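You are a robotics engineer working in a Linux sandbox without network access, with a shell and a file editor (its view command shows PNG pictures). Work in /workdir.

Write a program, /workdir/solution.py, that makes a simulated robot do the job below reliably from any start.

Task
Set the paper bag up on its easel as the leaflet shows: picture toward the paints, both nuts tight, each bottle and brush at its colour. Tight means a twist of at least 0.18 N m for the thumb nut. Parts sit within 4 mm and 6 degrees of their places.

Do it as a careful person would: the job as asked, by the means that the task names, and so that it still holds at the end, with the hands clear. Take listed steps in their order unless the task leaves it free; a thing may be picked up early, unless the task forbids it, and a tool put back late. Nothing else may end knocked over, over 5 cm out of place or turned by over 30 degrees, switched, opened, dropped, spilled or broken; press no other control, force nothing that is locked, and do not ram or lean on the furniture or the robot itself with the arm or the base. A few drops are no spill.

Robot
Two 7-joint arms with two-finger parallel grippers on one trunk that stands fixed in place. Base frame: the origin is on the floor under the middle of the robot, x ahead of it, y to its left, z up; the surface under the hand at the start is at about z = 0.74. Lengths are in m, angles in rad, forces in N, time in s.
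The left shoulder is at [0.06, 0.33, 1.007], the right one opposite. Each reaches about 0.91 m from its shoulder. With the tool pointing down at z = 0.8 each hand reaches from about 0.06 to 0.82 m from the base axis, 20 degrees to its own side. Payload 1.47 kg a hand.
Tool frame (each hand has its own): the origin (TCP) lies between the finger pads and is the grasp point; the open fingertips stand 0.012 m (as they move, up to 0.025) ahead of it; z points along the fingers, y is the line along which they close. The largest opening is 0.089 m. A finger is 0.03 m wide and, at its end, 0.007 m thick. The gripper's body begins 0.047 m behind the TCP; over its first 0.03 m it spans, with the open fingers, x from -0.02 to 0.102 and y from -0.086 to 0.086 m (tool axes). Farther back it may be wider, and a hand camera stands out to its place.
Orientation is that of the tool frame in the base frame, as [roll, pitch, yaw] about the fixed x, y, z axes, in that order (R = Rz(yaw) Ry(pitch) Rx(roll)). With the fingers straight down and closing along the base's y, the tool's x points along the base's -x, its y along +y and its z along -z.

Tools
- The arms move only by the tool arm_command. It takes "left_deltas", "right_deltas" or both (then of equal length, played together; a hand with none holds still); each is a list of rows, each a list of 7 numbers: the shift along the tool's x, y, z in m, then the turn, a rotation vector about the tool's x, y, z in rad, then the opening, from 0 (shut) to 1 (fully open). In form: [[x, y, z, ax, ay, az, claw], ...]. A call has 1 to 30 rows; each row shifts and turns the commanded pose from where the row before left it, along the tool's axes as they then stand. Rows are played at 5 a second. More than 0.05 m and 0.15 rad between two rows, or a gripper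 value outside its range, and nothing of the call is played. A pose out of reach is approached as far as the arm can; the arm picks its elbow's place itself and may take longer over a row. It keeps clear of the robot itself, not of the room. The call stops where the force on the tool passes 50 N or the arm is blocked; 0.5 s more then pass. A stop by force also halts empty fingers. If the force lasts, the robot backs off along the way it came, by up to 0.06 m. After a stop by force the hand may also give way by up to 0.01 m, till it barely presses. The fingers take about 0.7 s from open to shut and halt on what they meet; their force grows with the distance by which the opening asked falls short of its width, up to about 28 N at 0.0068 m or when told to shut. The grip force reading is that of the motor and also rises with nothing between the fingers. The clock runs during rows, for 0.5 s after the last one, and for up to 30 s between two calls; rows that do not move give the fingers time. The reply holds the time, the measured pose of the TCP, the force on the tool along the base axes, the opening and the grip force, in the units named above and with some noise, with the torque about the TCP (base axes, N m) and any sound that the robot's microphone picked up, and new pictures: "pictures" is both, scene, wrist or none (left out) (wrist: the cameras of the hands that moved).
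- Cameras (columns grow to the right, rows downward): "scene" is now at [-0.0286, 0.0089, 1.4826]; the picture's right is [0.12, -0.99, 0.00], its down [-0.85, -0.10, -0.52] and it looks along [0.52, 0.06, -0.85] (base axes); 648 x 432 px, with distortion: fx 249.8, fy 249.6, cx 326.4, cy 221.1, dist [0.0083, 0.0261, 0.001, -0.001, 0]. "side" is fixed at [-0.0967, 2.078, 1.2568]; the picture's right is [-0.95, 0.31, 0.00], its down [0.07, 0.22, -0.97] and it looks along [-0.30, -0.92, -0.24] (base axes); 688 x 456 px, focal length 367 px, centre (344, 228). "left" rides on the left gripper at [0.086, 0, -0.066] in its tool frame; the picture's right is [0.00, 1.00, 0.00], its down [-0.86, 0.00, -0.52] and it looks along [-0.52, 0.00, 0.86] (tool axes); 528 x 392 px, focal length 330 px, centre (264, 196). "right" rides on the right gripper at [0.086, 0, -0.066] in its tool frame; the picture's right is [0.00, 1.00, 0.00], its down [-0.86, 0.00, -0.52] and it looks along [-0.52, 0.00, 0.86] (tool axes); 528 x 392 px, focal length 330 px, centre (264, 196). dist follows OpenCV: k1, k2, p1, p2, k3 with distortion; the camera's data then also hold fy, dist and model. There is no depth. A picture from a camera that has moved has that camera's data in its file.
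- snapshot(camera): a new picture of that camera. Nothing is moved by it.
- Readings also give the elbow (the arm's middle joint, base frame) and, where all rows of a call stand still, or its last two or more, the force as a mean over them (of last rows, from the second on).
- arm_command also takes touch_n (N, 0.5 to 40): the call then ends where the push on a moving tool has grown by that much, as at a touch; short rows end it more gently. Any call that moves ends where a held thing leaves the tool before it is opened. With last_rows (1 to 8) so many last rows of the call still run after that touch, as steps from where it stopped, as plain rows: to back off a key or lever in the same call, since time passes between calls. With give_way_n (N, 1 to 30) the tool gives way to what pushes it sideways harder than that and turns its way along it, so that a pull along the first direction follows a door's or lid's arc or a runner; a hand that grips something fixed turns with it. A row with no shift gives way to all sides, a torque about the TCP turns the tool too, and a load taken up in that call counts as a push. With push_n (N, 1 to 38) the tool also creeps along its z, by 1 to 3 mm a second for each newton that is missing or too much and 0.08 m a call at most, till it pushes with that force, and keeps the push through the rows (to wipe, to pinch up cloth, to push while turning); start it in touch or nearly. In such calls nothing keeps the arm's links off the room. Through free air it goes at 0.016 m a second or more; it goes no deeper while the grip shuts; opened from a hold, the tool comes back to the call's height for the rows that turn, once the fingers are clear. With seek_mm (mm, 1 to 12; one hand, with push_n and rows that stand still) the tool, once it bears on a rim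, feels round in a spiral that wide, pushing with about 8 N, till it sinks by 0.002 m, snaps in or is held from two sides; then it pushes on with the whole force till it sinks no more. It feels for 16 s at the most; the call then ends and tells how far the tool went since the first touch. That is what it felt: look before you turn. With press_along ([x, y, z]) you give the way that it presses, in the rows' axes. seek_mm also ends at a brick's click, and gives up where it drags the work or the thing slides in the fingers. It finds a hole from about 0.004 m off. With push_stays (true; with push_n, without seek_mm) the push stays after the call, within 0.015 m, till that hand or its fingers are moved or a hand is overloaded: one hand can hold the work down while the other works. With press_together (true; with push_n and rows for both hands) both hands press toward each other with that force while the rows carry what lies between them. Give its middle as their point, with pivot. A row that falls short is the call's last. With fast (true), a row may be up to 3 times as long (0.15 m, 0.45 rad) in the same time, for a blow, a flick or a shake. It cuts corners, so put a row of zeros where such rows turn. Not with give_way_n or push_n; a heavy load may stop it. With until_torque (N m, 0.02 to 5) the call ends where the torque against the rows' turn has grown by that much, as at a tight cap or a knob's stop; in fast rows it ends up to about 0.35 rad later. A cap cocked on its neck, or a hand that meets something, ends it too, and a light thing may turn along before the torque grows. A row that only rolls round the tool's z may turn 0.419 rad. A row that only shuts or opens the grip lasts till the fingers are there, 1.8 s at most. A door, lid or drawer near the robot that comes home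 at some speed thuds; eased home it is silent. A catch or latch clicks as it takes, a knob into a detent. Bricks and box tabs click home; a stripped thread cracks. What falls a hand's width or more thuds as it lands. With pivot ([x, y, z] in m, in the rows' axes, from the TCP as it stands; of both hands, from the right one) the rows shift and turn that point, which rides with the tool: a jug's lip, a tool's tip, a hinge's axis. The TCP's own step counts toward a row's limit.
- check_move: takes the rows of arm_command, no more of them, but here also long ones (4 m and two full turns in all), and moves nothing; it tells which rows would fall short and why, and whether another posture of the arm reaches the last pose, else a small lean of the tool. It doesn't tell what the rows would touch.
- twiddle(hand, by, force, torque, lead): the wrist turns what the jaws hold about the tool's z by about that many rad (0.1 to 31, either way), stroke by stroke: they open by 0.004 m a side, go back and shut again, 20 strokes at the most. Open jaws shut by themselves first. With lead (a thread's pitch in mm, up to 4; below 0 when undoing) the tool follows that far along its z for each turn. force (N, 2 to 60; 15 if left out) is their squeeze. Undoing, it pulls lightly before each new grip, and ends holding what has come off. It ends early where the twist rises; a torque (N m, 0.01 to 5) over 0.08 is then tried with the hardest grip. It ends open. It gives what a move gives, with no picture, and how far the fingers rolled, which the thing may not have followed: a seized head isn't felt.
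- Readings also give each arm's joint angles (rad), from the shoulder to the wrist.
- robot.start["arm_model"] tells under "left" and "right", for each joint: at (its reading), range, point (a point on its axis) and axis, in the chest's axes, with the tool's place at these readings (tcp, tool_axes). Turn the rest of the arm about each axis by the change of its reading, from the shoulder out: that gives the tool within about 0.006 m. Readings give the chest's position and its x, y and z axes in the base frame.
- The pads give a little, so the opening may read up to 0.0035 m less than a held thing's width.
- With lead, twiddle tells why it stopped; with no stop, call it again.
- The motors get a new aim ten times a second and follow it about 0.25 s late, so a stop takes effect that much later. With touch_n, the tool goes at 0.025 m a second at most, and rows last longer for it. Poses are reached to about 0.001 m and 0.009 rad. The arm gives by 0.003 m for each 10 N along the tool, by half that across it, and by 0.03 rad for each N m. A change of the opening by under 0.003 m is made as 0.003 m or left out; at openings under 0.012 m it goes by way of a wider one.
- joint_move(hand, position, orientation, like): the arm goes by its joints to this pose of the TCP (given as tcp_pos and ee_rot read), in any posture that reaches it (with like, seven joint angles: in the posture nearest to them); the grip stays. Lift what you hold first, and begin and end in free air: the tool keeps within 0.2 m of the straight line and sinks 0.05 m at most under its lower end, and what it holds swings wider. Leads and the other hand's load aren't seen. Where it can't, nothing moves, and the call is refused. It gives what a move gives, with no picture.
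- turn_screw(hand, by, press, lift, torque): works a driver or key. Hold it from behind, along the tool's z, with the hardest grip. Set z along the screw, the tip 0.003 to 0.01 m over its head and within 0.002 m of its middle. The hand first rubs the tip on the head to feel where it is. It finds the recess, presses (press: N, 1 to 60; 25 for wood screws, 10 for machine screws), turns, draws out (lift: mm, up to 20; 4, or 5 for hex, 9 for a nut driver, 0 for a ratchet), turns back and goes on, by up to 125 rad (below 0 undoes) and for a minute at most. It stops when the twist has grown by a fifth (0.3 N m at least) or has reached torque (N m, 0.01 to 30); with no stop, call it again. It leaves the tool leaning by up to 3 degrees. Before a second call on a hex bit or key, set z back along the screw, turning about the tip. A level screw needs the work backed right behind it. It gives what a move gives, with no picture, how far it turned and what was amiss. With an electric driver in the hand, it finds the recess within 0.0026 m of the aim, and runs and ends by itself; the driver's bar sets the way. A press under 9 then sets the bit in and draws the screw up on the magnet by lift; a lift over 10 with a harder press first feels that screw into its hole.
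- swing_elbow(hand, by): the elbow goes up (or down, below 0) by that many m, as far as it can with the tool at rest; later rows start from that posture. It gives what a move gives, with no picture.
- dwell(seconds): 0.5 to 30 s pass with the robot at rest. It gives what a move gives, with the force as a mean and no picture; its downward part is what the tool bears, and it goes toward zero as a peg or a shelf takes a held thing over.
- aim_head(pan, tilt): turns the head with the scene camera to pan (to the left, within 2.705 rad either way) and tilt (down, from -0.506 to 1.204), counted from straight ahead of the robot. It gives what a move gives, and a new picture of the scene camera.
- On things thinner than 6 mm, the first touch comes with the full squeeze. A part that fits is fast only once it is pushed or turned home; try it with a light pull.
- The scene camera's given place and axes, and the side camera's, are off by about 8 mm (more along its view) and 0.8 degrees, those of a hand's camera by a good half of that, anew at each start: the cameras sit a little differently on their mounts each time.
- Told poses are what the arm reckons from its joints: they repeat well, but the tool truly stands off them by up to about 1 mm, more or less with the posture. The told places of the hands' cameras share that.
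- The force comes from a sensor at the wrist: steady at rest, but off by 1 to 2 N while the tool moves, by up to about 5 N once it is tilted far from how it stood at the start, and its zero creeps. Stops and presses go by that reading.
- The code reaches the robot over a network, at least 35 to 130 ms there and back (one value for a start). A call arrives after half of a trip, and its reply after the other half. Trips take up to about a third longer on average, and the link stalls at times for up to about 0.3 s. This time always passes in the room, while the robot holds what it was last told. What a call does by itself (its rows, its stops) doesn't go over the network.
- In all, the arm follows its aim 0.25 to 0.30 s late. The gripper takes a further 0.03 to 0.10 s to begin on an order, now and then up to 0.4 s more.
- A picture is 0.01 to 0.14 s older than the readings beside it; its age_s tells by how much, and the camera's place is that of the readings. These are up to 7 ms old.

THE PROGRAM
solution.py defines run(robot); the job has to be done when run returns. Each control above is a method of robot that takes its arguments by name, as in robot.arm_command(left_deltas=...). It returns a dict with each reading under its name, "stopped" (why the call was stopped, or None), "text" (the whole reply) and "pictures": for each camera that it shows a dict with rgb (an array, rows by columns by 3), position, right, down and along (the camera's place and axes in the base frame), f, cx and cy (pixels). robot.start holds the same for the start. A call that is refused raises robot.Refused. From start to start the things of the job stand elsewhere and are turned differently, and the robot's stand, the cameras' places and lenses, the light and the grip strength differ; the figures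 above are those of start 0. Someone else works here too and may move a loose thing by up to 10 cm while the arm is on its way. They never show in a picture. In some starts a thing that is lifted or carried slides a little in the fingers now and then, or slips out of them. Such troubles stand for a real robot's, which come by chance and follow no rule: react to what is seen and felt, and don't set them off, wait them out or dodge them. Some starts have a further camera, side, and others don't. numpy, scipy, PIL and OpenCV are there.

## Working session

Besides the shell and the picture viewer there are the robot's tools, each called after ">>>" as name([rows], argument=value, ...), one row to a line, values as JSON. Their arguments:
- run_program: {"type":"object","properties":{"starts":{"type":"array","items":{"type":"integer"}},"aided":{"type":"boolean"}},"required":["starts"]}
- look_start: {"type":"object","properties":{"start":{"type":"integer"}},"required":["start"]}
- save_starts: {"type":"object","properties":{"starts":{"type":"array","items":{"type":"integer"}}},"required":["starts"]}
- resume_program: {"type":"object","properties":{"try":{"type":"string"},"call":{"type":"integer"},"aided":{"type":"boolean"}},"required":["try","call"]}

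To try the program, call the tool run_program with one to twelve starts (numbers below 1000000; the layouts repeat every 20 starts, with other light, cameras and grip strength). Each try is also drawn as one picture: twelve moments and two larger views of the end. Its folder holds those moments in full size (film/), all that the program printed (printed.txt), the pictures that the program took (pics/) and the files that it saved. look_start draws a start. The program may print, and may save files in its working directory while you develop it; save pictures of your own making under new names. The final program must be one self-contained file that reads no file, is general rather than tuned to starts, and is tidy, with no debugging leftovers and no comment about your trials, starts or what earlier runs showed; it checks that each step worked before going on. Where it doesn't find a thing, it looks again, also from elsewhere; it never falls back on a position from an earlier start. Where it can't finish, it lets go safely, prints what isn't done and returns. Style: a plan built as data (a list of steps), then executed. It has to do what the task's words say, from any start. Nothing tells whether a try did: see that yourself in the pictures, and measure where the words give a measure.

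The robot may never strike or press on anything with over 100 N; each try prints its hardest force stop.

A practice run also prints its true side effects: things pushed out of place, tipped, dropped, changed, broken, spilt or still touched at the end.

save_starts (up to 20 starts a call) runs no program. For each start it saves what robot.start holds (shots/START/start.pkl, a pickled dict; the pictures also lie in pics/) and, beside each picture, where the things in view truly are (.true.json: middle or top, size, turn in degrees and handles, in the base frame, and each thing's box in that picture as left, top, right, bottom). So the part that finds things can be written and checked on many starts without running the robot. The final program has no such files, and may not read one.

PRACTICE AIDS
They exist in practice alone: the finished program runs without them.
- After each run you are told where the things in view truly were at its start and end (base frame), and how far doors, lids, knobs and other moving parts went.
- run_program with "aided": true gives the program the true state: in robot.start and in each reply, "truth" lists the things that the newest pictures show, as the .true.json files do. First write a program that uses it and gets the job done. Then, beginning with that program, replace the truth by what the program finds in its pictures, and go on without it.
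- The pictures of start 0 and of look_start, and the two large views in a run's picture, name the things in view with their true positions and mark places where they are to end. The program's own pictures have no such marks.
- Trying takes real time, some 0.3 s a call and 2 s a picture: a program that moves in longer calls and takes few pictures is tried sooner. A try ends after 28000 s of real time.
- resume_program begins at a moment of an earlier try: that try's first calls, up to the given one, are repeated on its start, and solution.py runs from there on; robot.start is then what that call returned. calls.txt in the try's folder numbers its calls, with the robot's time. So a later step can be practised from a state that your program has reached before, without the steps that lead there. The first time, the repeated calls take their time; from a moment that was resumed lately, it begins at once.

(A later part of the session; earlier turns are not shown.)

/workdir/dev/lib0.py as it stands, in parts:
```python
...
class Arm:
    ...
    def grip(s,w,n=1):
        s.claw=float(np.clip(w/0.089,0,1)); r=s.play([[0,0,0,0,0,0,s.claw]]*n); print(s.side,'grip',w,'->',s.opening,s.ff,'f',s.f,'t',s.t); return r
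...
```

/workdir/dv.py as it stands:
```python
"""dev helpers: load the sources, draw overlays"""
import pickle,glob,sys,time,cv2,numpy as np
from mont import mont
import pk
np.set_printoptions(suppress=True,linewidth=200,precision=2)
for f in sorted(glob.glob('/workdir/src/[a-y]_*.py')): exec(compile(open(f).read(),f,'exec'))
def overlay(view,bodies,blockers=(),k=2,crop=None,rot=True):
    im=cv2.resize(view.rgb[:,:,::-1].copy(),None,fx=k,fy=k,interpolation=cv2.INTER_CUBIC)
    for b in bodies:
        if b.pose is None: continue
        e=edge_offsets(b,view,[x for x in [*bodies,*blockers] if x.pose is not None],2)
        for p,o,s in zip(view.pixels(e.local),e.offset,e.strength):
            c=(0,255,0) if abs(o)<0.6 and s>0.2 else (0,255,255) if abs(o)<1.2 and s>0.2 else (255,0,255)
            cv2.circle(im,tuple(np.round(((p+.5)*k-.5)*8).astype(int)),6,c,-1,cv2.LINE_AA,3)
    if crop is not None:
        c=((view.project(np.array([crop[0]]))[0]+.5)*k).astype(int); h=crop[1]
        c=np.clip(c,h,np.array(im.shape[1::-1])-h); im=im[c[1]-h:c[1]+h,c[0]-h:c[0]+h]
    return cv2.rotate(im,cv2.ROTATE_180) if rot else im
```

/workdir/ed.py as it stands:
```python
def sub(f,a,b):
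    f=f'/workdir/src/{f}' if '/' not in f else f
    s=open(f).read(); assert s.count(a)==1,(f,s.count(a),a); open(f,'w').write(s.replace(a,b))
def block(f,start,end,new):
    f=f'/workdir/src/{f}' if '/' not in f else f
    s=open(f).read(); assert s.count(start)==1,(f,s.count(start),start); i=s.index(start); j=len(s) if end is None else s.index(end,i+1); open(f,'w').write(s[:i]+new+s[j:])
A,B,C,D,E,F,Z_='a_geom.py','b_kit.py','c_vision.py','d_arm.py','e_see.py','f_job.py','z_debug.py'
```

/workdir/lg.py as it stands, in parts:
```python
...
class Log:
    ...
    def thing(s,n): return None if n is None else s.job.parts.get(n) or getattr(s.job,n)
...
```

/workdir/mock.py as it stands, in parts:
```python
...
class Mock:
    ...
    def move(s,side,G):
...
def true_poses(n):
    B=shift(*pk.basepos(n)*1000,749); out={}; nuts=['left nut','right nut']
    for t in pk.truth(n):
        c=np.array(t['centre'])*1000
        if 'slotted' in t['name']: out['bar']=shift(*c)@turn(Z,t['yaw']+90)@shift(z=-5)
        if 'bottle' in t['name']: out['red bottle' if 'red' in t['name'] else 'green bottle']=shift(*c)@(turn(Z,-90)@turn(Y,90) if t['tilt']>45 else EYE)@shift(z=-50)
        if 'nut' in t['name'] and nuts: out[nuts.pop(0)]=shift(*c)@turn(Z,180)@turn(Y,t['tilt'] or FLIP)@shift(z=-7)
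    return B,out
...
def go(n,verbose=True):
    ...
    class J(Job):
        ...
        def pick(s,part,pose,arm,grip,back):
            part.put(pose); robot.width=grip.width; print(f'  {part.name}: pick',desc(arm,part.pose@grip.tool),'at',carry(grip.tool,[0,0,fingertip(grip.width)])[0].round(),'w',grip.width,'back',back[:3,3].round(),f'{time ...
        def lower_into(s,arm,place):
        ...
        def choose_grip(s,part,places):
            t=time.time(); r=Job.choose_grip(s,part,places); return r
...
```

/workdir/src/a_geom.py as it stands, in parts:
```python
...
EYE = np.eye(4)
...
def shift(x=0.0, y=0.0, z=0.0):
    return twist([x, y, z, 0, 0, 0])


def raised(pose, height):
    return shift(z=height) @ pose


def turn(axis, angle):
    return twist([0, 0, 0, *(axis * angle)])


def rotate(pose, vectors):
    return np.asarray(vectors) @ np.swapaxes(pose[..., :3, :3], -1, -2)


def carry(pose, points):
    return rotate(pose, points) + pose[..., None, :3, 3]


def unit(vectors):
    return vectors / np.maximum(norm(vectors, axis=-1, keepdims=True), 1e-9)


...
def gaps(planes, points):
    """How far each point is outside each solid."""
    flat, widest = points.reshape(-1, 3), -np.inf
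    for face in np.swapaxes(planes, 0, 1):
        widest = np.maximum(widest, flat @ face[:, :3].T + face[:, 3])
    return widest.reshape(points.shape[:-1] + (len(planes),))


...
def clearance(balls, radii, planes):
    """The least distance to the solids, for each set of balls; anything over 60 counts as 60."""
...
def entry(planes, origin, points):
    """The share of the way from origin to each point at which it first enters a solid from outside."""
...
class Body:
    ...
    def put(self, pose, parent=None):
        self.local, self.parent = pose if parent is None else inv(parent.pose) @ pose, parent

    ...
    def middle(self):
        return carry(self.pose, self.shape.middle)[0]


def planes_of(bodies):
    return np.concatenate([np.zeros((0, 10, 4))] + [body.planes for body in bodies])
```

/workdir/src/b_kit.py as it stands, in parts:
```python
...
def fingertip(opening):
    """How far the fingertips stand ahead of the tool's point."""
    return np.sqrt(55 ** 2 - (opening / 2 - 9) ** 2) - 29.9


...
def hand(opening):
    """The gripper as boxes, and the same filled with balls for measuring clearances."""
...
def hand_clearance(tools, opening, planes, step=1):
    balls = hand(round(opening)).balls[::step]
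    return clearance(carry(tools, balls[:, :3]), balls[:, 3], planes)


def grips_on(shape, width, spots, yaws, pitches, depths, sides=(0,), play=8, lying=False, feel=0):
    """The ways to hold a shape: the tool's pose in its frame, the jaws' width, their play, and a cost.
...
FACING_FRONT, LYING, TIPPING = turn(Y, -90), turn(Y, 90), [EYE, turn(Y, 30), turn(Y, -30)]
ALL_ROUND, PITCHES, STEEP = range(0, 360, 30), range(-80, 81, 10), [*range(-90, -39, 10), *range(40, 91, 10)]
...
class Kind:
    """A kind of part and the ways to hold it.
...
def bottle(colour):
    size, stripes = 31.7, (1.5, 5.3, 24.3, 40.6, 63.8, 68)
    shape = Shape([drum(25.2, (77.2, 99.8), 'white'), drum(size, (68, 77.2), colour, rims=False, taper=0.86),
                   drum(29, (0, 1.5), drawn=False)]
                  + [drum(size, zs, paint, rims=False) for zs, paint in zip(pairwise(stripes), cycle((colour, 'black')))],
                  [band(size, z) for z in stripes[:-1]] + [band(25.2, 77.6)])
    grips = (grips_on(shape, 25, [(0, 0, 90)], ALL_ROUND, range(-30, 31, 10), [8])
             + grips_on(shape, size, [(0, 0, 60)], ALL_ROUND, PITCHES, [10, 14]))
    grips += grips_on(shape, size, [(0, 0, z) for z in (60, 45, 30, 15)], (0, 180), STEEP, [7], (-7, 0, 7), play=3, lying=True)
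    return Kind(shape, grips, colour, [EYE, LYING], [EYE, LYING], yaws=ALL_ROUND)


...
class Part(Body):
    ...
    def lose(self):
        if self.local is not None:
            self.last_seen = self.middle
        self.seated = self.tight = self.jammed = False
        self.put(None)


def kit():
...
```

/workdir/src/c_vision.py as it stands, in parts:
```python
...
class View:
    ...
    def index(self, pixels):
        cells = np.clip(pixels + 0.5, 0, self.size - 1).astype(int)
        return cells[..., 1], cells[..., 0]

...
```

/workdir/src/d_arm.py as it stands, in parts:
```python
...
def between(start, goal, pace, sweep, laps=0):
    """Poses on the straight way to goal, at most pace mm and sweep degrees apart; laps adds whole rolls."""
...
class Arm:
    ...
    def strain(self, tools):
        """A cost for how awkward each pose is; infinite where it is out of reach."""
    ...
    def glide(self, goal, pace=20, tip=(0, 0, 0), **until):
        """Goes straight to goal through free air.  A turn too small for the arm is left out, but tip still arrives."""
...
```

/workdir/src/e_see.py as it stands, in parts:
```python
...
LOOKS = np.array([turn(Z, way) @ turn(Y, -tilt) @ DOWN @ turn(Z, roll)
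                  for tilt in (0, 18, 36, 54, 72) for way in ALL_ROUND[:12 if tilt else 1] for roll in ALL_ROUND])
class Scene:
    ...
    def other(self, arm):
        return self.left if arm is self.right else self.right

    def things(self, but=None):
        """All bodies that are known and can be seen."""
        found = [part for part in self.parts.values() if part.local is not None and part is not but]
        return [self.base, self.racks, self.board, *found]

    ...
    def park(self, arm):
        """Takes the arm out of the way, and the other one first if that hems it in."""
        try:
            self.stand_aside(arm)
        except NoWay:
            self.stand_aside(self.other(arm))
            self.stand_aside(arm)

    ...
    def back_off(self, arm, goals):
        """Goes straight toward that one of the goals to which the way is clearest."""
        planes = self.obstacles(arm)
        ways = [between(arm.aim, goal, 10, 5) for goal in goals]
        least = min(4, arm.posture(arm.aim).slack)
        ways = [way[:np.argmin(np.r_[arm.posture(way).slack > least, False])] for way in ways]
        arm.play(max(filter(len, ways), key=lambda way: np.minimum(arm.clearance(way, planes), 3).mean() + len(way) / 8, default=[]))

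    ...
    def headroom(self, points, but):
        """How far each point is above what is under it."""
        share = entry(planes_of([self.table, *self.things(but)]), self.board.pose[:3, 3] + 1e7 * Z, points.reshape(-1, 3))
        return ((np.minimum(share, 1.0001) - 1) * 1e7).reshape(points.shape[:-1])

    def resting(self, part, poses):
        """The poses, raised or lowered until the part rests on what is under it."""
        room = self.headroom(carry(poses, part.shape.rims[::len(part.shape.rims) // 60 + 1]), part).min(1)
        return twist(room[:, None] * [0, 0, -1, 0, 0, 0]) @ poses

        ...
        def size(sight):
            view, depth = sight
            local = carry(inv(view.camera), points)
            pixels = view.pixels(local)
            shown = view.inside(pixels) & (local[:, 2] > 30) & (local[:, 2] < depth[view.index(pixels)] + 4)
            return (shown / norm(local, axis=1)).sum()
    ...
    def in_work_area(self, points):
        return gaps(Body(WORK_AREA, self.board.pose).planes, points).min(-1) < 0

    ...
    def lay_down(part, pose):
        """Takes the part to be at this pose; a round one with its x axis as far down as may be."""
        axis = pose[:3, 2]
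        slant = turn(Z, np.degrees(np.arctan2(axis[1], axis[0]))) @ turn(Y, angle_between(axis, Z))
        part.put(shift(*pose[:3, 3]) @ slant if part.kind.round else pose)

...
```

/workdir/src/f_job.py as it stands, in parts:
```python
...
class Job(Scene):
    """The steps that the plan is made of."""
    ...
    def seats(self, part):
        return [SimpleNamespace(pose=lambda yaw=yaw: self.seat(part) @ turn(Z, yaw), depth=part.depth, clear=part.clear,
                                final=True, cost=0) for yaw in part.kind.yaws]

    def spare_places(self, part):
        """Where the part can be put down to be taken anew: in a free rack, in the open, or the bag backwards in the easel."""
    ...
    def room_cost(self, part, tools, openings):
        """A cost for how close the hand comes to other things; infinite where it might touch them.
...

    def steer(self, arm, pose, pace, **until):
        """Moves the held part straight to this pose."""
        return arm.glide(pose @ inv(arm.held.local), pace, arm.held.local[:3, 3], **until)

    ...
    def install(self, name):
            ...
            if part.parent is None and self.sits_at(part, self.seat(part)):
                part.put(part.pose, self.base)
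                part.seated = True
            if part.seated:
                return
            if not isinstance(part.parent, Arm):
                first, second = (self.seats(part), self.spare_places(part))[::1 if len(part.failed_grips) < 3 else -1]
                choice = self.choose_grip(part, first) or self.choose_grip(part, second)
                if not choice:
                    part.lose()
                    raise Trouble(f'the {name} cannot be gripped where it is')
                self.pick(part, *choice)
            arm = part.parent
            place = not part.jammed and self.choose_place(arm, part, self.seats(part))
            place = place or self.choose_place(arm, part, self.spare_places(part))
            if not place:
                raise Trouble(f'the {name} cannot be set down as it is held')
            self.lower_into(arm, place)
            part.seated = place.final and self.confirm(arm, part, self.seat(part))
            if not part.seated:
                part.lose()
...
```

```bash
cd /workdir && cat > /tmp/p8.py <<'EOF'
from ed import *
sub(F,'''    def steer(self, arm, pose, pace, **until):''','''    def shoves(self, part):
        """Yields the cost, the arm, the hand's first pose and the shift for ways to slide the part toward the open."""
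        rims = carry(part.pose, part.shape.rims[::3])
        low = max(rims[:, 2].min() + 2.5, part.middle[2] - 6)
        walls = planes_of(thing for thing in [*self.things(part), *self.keep_out]
                          if carry(thing.pose, thing.shape.corners)[:, 2].max() > rims[:, 2].min() + 4)
        hands = LOOKS[LOOKS[:, 2, 2] < -0.8] @ shift(z=-fingertip(0))
        hands[:, 2, 3] += low - carry(hands, hand(0).shape.corners)[..., 2].min(1)
        for angle, length in product(range(0, 360, 15), (30, 60, 100)):
            way = rotate(self.base.pose @ turn(Z, angle), X)
            swept = np.linspace(rims, rims + length * way, 11)
            room = clearance(swept, np.zeros(len(rims)), walls)
            inland = carry(inv(self.board.pose), swept)[..., 0].min(1) + 175
            if room.min() > min(room[0], 3) - 1.5 and room[-1] > 8 and inland[-1] > min(inland[0], 0):
                behind = 220 - 200 * min(entry(part.planes, part.middle - 200 * way, part.middle[None])[0], 1)
                tools, push = shift(*(part.middle - behind * way)[:2]) @ hands, shift(*(length + 10) * way)
                for arm in self.arms:
                    costs = arm.strain(raised(tools, 60)) + arm.strain(push @ tools) + 90 / room[-1] + length / 60
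                    yield from ((cost, arm, tool, push) for cost, tool in zip(costs, tools) if cost < 15)

    def shove(self, part):
        """Slides a part that cannot be gripped toward the open with the shut fingers, if there is a way to."""
        for _, arm, tool, push in sorted(self.shoves(part), key=lambda option: option[0])[:2000]:
            down, along = between(raised(tool, 60), tool, 20, 9), between(tool, push @ tool, 20, 9)
            if hand_clearance(down, 0, part.planes).min() > 2 and self.room_cost(part, np.r_[down, along], [0]).max() < np.inf:
                self.park(self.other(arm))
                arm.jaws = 0
                self.move(arm, raised(tool, 60))
                if not arm.glide(tool, 4, touch_n=3):
                    arm.glide(push @ tool, 4, touch_n=5)
                return self.back_off(arm, [raised(arm.aim, 60), arm.aim @ shift(z=-60)])

    def steer(self, arm, pose, pace, **until):''')
sub(F,'''                if not choice:
                    part.lose()
''','''                if not choice:
                    if part.pose[2, 2] < 0.8 or part.kind.size[2] < 20:
                        self.shove(part)
                    part.lose()
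''')
EOF
PYTHONPATH=. python /tmp/p8.py; cat > t58.py <<'EOF'
"""how often can a randomly lying part be gripped / shoved: t58.py name layouts count"""
import mock
from mock import *
name=sys.argv[1]; rng=np.random.default_rng(1); order=list(kit())
for n in eval(sys.argv[2]):
    robot=Mock(n); B,poses=true_poses(n); j=Job(robot); j.base.put(B); j.board.put(B); j.keep_out=j.keep_out[1:]
    for p in j.parts.values():
        if order.index(p.name)<order.index(name): p.put(B@p.place,j.base); p.seated=True
        else: p.put(B@p.racks[0] if p.racks else poses.get(p.name))
    p=j.parts[name]; a=p.middle; b=(B@p.place)[:3,3]; res=''; bad=[]; t0=time.time()
    while len(res)<int(sys.argv[3]):
        spot=a+(b-a)*rng.uniform()+rng.normal(0,55,3); spot[2]=760
        rest=EYE if name=='bar' else turn(Y,rng.choice([0,180])) if 'nut' in name else LYING@turn(Z,90*rng.integers(4)*('upright' in name))
        pose=shift(*spot)@turn(Z,rng.uniform(0,360))@rest@shift(*-p.shape.middle); pose=j.resting(p,pose[None])[0]
        if j.headroom(carry(pose,p.shape.middle),p)[0]>p.kind.size.min()/2+3 or not j.in_work_area(carry(pose,p.shape.middle))[0]: continue
        if carry(pose,p.shape.middle)[0,2]>800: continue
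        if p.kind.round and 'nut' not in name:
            d=pose[:3,1]*rng.choice([-1,1]); walls=planes_of(j.things(p))
            for _ in range(int(rng.exponential(40))):
                if gaps(walls,carry(pose,p.shape.rims)+d+Z).min()<0.2 or j.headroom(carry(pose,p.shape.middle)+3*d,p)[0]>p.kind.size.min()/2+3: break
                pose=shift(*d)@pose
        j.lay_down(p,pose)
        ok=lambda: j.choose_grip(p,j.seats(p)) or j.choose_grip(p,j.spare_places(p))
        if ok(): res+='.'; continue
        got=[]; j.park=lambda a:0; j.move=lambda a,g:0; j.back_off=lambda a,g:0
        for arm in j.arms: arm.glide=lambda g,*a,**k: got.append(g)
        t=time.time(); j.shove(p); t=time.time()-t; w=carry(inv(B),p.middle)[0].round()
        if got: p.put(j.resting(p,(shift(*(got[1]-got[0])[:3,3]*.9)@p.pose)[None])[0]); res+='s' if ok() else 'x'
        else: res+='X'
        bad.append(f'{res[-1]} {w} yaw {np.degrees(np.arctan2(pose[1,2],pose[0,2])):.0f} {(got[1]-got[0])[:2,3].round() if got else ""} {t:.0f}s')
    print(name,n,res,f'{time.time()-t0:.0f}s',*bad,sep='; ',flush=True)
EOF
(timeout 570 python -W ignore t58.py "green bottle" "[8,0,5]" 30 > /tmp/m1.txt 2>&1 &  timeout 570 python -W ignore t58.py "blue brush" "[8,0,5]" 30 > /tmp/m2.txt 2>&1; wait); cat /tmp/m1.txt /tmp/m2.txt | sed 's/  */ /g' | cut -c1-900
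```

```text
green bottle; 8; X..X.X.X...................X.x; 38s; X [ 7. 20. 46.] yaw -89 2s; X [ 23. -244. 16.] yaw 94 2s; X [-42. 58. 46.] yaw -50 3s; X [ 4. -20. 46.] yaw -83 2s; X [ -14. -151. 16.] yaw 180 2s; x [ 52. -126. 46.] yaw 25 [ 28. -28.] 1s
green bottle; 0; .....X.......XX....X..XX......; 56s; X [ 9. -93. 46.] yaw 126 3s; X [-4. 28. 46.] yaw 75 3s; X [-20. -52. 46.] yaw 92 3s; X [-94. 8. 16.] yaw 77 3s; X [ 8. -49. 46.] yaw -96 3s; X [-7. 50. 46.] yaw 65 2s
green bottle; 5; .....XX....X.......x..........; 32s; X [-11. 17. 46.] yaw -104 2s; X [-88. -83. 16.] yaw 85 3s; X [ 5. 44. 46.] yaw -93 2s; x [135. -36. 16.] yaw -146 [-10. 39.] 0s
blue brush; 8; .......X.......X..............; 20s; X [ 62. -142. 6.] yaw 2 2s; X [ -1. -143. 6.] yaw 178 2s
blue brush; 0; ......x..X.....X...X..........; 39s; x [ 143. -195. 6.] yaw -85 [ 0. -40.] 1s; X [-32. -82. 36.] yaw 118 4s; X [ 41. -225. 6.] yaw 81 3s; X [ 14. -70. 36.] yaw 107 3s
blue brush; 5; ........X............s.....X..; 24s; X [-38. -15. 36.] yaw -43 3s; s [ 40. -117. 36.] yaw -36 [-49. -49.] 2s; X [ 344. -199. -3.] yaw -97 0s
```

```bash
cd /workdir && cat > /tmp/p9.py <<'EOF'
from ed import *
block(F,'    def shoves(self, part):','    def steer(','''    def shoves(self, part):
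        """Yields the arm, the hand's first pose and the shift for ways to slide the part toward the open."""
        rims = carry(part.pose, part.shape.rims[::3])
        floor, lengthwise = rims[:, 2].min(), part.pose[:3, part.kind.size.argmax()]
        walls = planes_of(thing for thing in [*self.things(part), *self.keep_out]
                          if carry(thing.pose, thing.shape.corners)[:, 2].max() > floor + 4)
        hands = LOOKS[LOOKS[:, 2, 2] < -0.8] @ shift(z=-fingertip(0))
        hands[:, 2, 3] += max(floor + 2.5, part.middle[2] - 6) - carry(hands, hand(0).shape.corners)[..., 2].min(1)
        for length, angle, slant, arm in product((50, 90, 140), ALL_ROUND, (0, 30, -30), self.arms):
            inward = rotate(turn(Z, angle), unit(lengthwise * [1, 1, 0] + 1e-3 * X))
            push = shift(*length * rotate(turn(Z, slant), inward))
            swept = np.linspace(rims, carry(push, rims), 11)
            room = clearance(swept, np.zeros(len(rims)), walls)
            inland = carry(inv(self.board.pose), swept)[..., 0].min(1) + 170
            if room.min() < min(room[0], 3) - 1.5 or room[-1] < 8 or inland[-1] < min(inland[0], 0):
                continue
            behind = 219 - 200 * min(entry(part.planes, part.middle - 200 * inward, part.middle[None])[0], 1)
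            tools = shift(*(part.middle - behind * inward)[:2]) @ hands
            ways = np.array([raised(tools, 60), raised(tools, 25), *np.linspace(tools, push @ tools, 5)])
            costs = arm.strain(ways).max(0)
            for poses in ways[[2, 6, 4, 0, 1, 3, 5]]:
                some = np.flatnonzero(costs < 12)
                costs[some] += self.room_cost(part, poses[some], [0]) / 3
            if costs.min() < 12:
                yield arm, tools[costs.argmin()], push

    def shove(self, part):
        """Slides a part that cannot be gripped with the shut fingers, if there is a way to make it fit for a grip."""
        pose = part.pose
        for arm, tool, push in self.shoves(part):
            part.put(self.resting(part, (push @ pose)[None])[0])
            freed = self.choose_grip(part, self.spare_places(part))
            part.put(pose)
            if freed:
                self.park(self.other(arm))
                arm.jaws = 0
                self.move(arm, raised(tool, 60))
                if not arm.glide(tool, 4, touch_n=3):
                    arm.glide(push @ tool, 4, touch_n=5)
                return self.back_off(arm, [raised(arm.aim, 60), arm.aim @ shift(z=-60)])

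''')
sub(B,'''    return Kind(shape, grips, colour, [EYE, LYING], [EYE, LYING], yaws=ALL_ROUND)''','''    grips += grips_on(shape, size, [(0, 0, z) for z in (60, 38, 15)], (-22, 22, 158, 202), STEEP, [5], play=3, lying=True)
    return Kind(shape, grips, colour, [EYE, LYING], [EYE, LYING], yaws=ALL_ROUND)''')
EOF
PYTHONPATH=. python /tmp/p9.py; (timeout 570 python -W ignore t58.py "green bottle" "[8,0,5]" 30 > /tmp/m1.txt 2>&1 &  timeout 570 python -W ignore t58.py "blue brush" "[8,0,5]" 30 > /tmp/m2.txt 2>&1; wait); cat /tmp/m1.txt /tmp/m2.txt | sed 's/  */ /g' | cut -c1-900
```

```text
green bottle; 8; X......s...................s..; 39s; X [ 7. 20. 46.] yaw -89 5s; s [ 4. -20. 46.] yaw -83 [-20. -46.] 1s; s [ -14. -151. 16.] yaw 180 [-43. -25.] 1s
green bottle; 0; ......................s.......; 51s; s [ 8. -49. 46.] yaw -96 [-30. -40.] 1s
green bottle; 5; ......s....X..................; 26s; s [-88. -83. 16.] yaw 85 [-21. 45.] 1s; X [ 5. 44. 46.] yaw -93 2s
blue brush; 8; .......s.......s..............; 20s; s [ 62. -142. 6.] yaw 2 [-42. -27.] 1s; s [ -1. -143. 6.] yaw 178 [-44. -23.] 1s
blue brush; 0; ......s..s.....s...X..........; 47s; s [ 143. -195. 6.] yaw -85 [-21. -45.] 2s; s [-32. -82. 36.] yaw 118 [-42. 27.] 1s; s [ 41. -225. 6.] yaw 81 [-13. -89.] 4s; X [ 14. -70. 36.] yaw 107 4s
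blue brush; 5; ........X............s.....X..; 23s; X [-38. -15. 36.] yaw -43 2s; s [ 40. -117. 36.] yaw -36 [ 40. -29.] 1s; X [ 344. -199. -3.] yaw -97 0s
```

```bash
cd /workdir && ls && wc -l src/*.py && cat build.sh && cat src/z_debug.py
```

```text
build.sh
dev
dims.py
dump.py
dv.py
e1.py
e2.py
e3.py
e4.py
ed.py
lg.py
mock.py
mont.py
pics
pk.py
runs
shots
solution.py
src
start0
t1.py
t10.py
t11.py
t12.py
t13.py
t14.py
t15.py
t16.py
t17.py
t18.py
t19.py
t2.py
t20.py
t21.py
t22.py
t23.py
t24.py
t25.py
t26.py
t27.py
t28.py
t29.py
t3.py
t30.py
t31.py
t32.py
t33.py
t34.py
t35.py
t36.py
t37.py
t38.py
t39.py
t4.py
t40.py
t41.py
t42.py
t44.py
t45.py
t46.py
t47.py
t48.py
t49.py
t5.py
t50.py
t51.py
t52.py
t53.py
t54.py
t55.py
t56.py
t57.py
t58.py
t6.py
t7.py
t8.py
t9.py
v
   252 src/a_geom.py
   222 src/b_kit.py
   300 src/c_vision.py
   265 src/d_arm.py
   445 src/e_see.py
   536 src/f_job.py
   130 src/z_debug.py
  2150 total
#!/bin/bash
# build.sh final | dev [extra python line]
cd /workdir; cat src/[a-y]_*.py > solution.py
if [ "$1" != final ]; then cat src/z_debug.py >> solution.py; echo "$2" >> solution.py; fi
python -c "exec(open('solution.py').read())" && wc -l solution.py


# ---- development add-on
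import pickle as _pickle, time as _time, traceback as _tb, os as _os
np.set_printoptions(suppress=True, linewidth=200, precision=2)
_L = SimpleNamespace(n=0, events=[], t=0.0, calls=0, truth=None, job=None, depth=0)
def _say(*a):
    with open('dbg.txt', 'a') as f: print(f'[{_L.t:6.1f} #{_L.calls}]', ' ' * _L.depth, *a, file=f)
def _log(e):
    with open('log%02d.pkl' % (_L.n // 50), 'ab') as f: _pickle.dump(e, f)
class _Robot:
    def __init__(s, r): s.r, s.start, s.Refused = r, r.start, r.Refused
    def __getattr__(s, name):
        def call(**k):
            _L.calls += 1
            rep = getattr(s.r, name)(**k)
            _L.t = float(rep.get('time', _L.t) or _L.t); _L.last = rep
            if rep.get('truth'): _L.truth = rep['truth']
            _log(('call', _L.calls, name, k, {a: b for a, b in rep.items() if a != 'pictures'}))
            if name == 'check_move' and 'fall short' in rep['text']: _say('check_move:', rep['text'][:300].replace('\n', ' '))
            if rep.get('stopped'):
                side = 'left' if 'left_deltas' in k else 'right'
                if 'changed by as much' not in rep['stopped']: _say('   stop:', rep['stopped'][:120], np.array(rep[side + '_wrist_force']), np.array(rep[side + '_ft_torque']))
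            for line in rep['text'].split('\n') if name != 'check_move' else []:
                if not line.startswith(('time', 'left_', 'right_', 'chest', 'head pan', 'stops so far', 'stopped in', 'left joints allow', 'right joints allow', 'picture')) and name not in ('snapshot', 'swing_elbow'): _say('   TEXT', line[:200])
            return rep
        return call
def _name(job, x):
    if x is None: return None
    for k in ('left', 'right', 'base', 'board'):
        if getattr(job, k) is x: return k
    return x.name
def _state(job):
    return dict(parts={k: (p.local, _name(job, p.parent), p.seated, p.tight, p.hold, p.last_seen) for k, p in job.parts.items()}, base=job.base.local, board=job.board.local,
                arms={a.side: dict(pose=a.pose, opening=a.opening, elbow=a.elbow, mount=a.mount.local, held=_name(job, a.held), parked=a.parked, roll=a.roll, aim=a.aim, jaws=a.jaws, sag=a.sag) for a in job.arms},
                surveyed=len(job.keep_out) == len(KEEP_OUT))
def _arg(job, a):
    if isinstance(a, View): return ('view', a.n, a.local)
    if isinstance(a, (Part, Arm)): return ('thing', _name(job, a))
    if isinstance(a, list): return ('list', [_arg(job, b) for b in a])
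    if isinstance(a, SimpleNamespace): return ('other', None)
    return ('plain', a)
def _true(part):
    words = {'upright': 'upright', 'bag': 'gift bag', 'bar': 'slotted', 'nut': 'thumb nut', 'red bottle': 'red craft', 'green bottle': 'pine craft', 'black brush': 'black mop', 'blue brush': 'blue mop'}
    key = [w for k, w in words.items() if k in part.name][0] if part.name != 'bar' else 'slotted'
    c = [t for t in _L.truth or [] if key in t['name']]
    if not c or part.local is None: return ''
    t = min(c, key=lambda t: norm(np.array(t['centre']) * 1000 - part.middle))
    return f"err {(part.middle - np.array(t['centre']) * 1000).round(1)} true tilt {t.get('tilt')} yaw {t.get('yaw')}"
def _where(job, part):
    if part.local is None: return 'not found'
    return f'{untwist(inv(job.base.pose) @ part.pose).round(1)} {_true(part)}'
def _desc(arm, T):
    at = arm.posture(T); return f"{arm.side} tilt {angle_between(T[:3, 2], -Z):.0f} cam {T[:3, 0].round(1)} slack {at.slack:.0f} roll {at.roll:.0f} bend {at.ease:.0f}"
def _wrap(name, before=None, after=None, log=False):
    f = getattr(Job, name)
    def g(job, *a, **k):
        if log: _log(('vision', _L.calls, name, [_arg(job, x) for x in a], _state(job)))
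        if before: _say(name, before(job, *a))
        t = _time.process_time(); _L.depth += 1
        try: r = f(job, *a, **k)
        except Trouble as e: _say('!!', name, e); raise
        finally: _L.depth -= 1
        if after: _say(name, '->', after(job, r, *a), f'cpu {_time.process_time() - t:.1f}')
        return r
    g.__name__ = name; setattr(Job, name, g)
_photo = Scene.photo
def photo(job, arm=None):
    v = _photo(job, arm); _L.n += 1; v.n = _L.n
    pic = dict(list(_L.last['pictures'].values())[0]); pic['rgb'] = cv2.imencode('.png', pic['rgb'])[1]
    _log(('photo', _L.calls, v.n, arm and arm.side, pic, _state(job), _L.truth))
    return v
Scene.photo = photo
_wrap('find_easel', after=lambda j, r: untwist(j.base.pose))
_wrap('survey', after=lambda j, r, side: f"base {untwist(j.base.pose)} mount {untwist(getattr(j, side).mount.local)}")
_wrap('take_stock', after=lambda j, r: untwist(inv(j.base.pose) @ j.board.pose))
_wrap('search', after=lambda j, r, p, v: f'{p.name} {[x.n for x in v] if len(v) < 5 else ""} {_where(j, p)}', log=True)
_wrap('find', before=lambda j, p, *a: p.name)
_wrap('resight', after=lambda j, r, p, v: f'{r} {p.name} [{v.n}] {_where(j, p)}', log=True)
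_wrap('gauge', after=lambda j, r, p, v, *a: f'{r} {p.name} {[x.n for x in v]} {_where(j, p)} share {agreement(p, v, j.things())[0]:.2f}', log=True)
_wrap('pick', before=lambda j, p, pose, arm, grip, back: f'{p.name} {_desc(arm, pose @ grip.tool)} at {carry(grip.tool, [0, 0, fingertip(grip.width)])[0].round()}',
      after=lambda j, r, p, pose, arm, *a: f'opening {arm.opening:.1f}')
_wrap('lower_into', before=lambda j, arm, place: f'{arm.held.name} {_desc(arm, place.pose() @ inv(arm.held.local))} final {place.final} at {untwist(inv(j.base.pose) @ place.pose())}')
_wrap('measure_held', after=lambda j, r, arm: f'moved {r:.2f}')
_wrap('steer', after=lambda j, r, arm, pose, pace: f'{r} to {untwist(inv(j.seat(arm.held)) @ pose)[:3]} at {untwist(inv(j.seat(arm.held)) @ arm.held.pose)[:3]} F {arm.force}')
_rise = Arm.rise
def rise(arm, h, pace, **k):
    r = _rise(arm, h, pace, **k)
    if k and arm.held: _say('sink ->', r, untwist(inv(_L.job.seat(arm.held)) @ arm.held.pose)[:3], arm.force)
    return r
Arm.rise = rise
_init = Scene.__init__
def init(j, r): _init(j, r); _L.job = j
Scene.__init__ = init
_wrap('watch', after=lambda j, r, arm, place: _desc(j.other(arm), j.other(arm).pose))
_wrap('confirm', after=lambda j, r, arm, p, pose: f'{r} {p.name}')
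_wrap('choose_stroke', after=lambda j, r, p: f'{_desc(r[0], r[1])} sweep {r[2]}')
_wrap('choose_grip', after=lambda j, r, p, places: f'{bool(r)} {p.name} final {places and places[0].final}')
_wrap('tighten', before=lambda j, n: n)
_wrap('inspect', before=lambda j: '')
_wrap('finish', before=lambda j: '')
for _s in PLAN: _s.action = getattr(Job, _s.action.__name__)
DROPS = {}
_play, _luck = Arm.play, np.random.default_rng()
def play(arm, poses, **until):
    part = arm.held
    if _L.t > TIME_CAP: raise RuntimeError('time cap')
    if part and arm.jaws == 0 and not until and DROPS.get(part.name):
        k = DROPS[part.name][0]
        if k < min(len(poses), 28) or len(poses) > 28:
            k = min(k, 27); DROPS[part.name].pop(0); some = np.array(poses[:k + 2]); rows = arm.rows(some)
            for row in rows[k:]: row[6] = min(1, (arm.opening + 8) / 89)
            arm.read(arm.robot.arm_command(**{arm.side + '_deltas': rows})); arm.aim = some[-1]
            _say('DROP', part.name, k, untwist(inv(_L.job.base.pose) @ part.pose)); print('DROP', part.name)
            arm.held, arm.dropped = None, True; part.lose(); raise Trouble('dropped')
        DROPS[part.name][0] -= len(poses)
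    return _play(arm, poses, **until)
Arm.play = play
TIME_CAP = 1500
def drop_some(*groups):
    for group in groups: DROPS.setdefault(_luck.choice(group), []).append(int(_luck.integers(4, 22)))
def only(*words):
    PLAN[:] = SURVEY + [step(s.title, s.action, *s.arguments, after='find the parts') for s in LEAFLET if any(w in s.title for w in words)] + PLAN[-1:]
_run = run
def run(robot):
    _log({k: v for k, v in robot.start.items() if k != 'pictures'})
    try: _run(_Robot(robot))
    except Exception: _say(_tb.format_exc()); print(_tb.format_exc()[-200:])
    finally:
        _say('end; cpu', round(_time.process_time()), 'rss', __import__('resource').getrusage(0).ru_maxrss // 1024)
```

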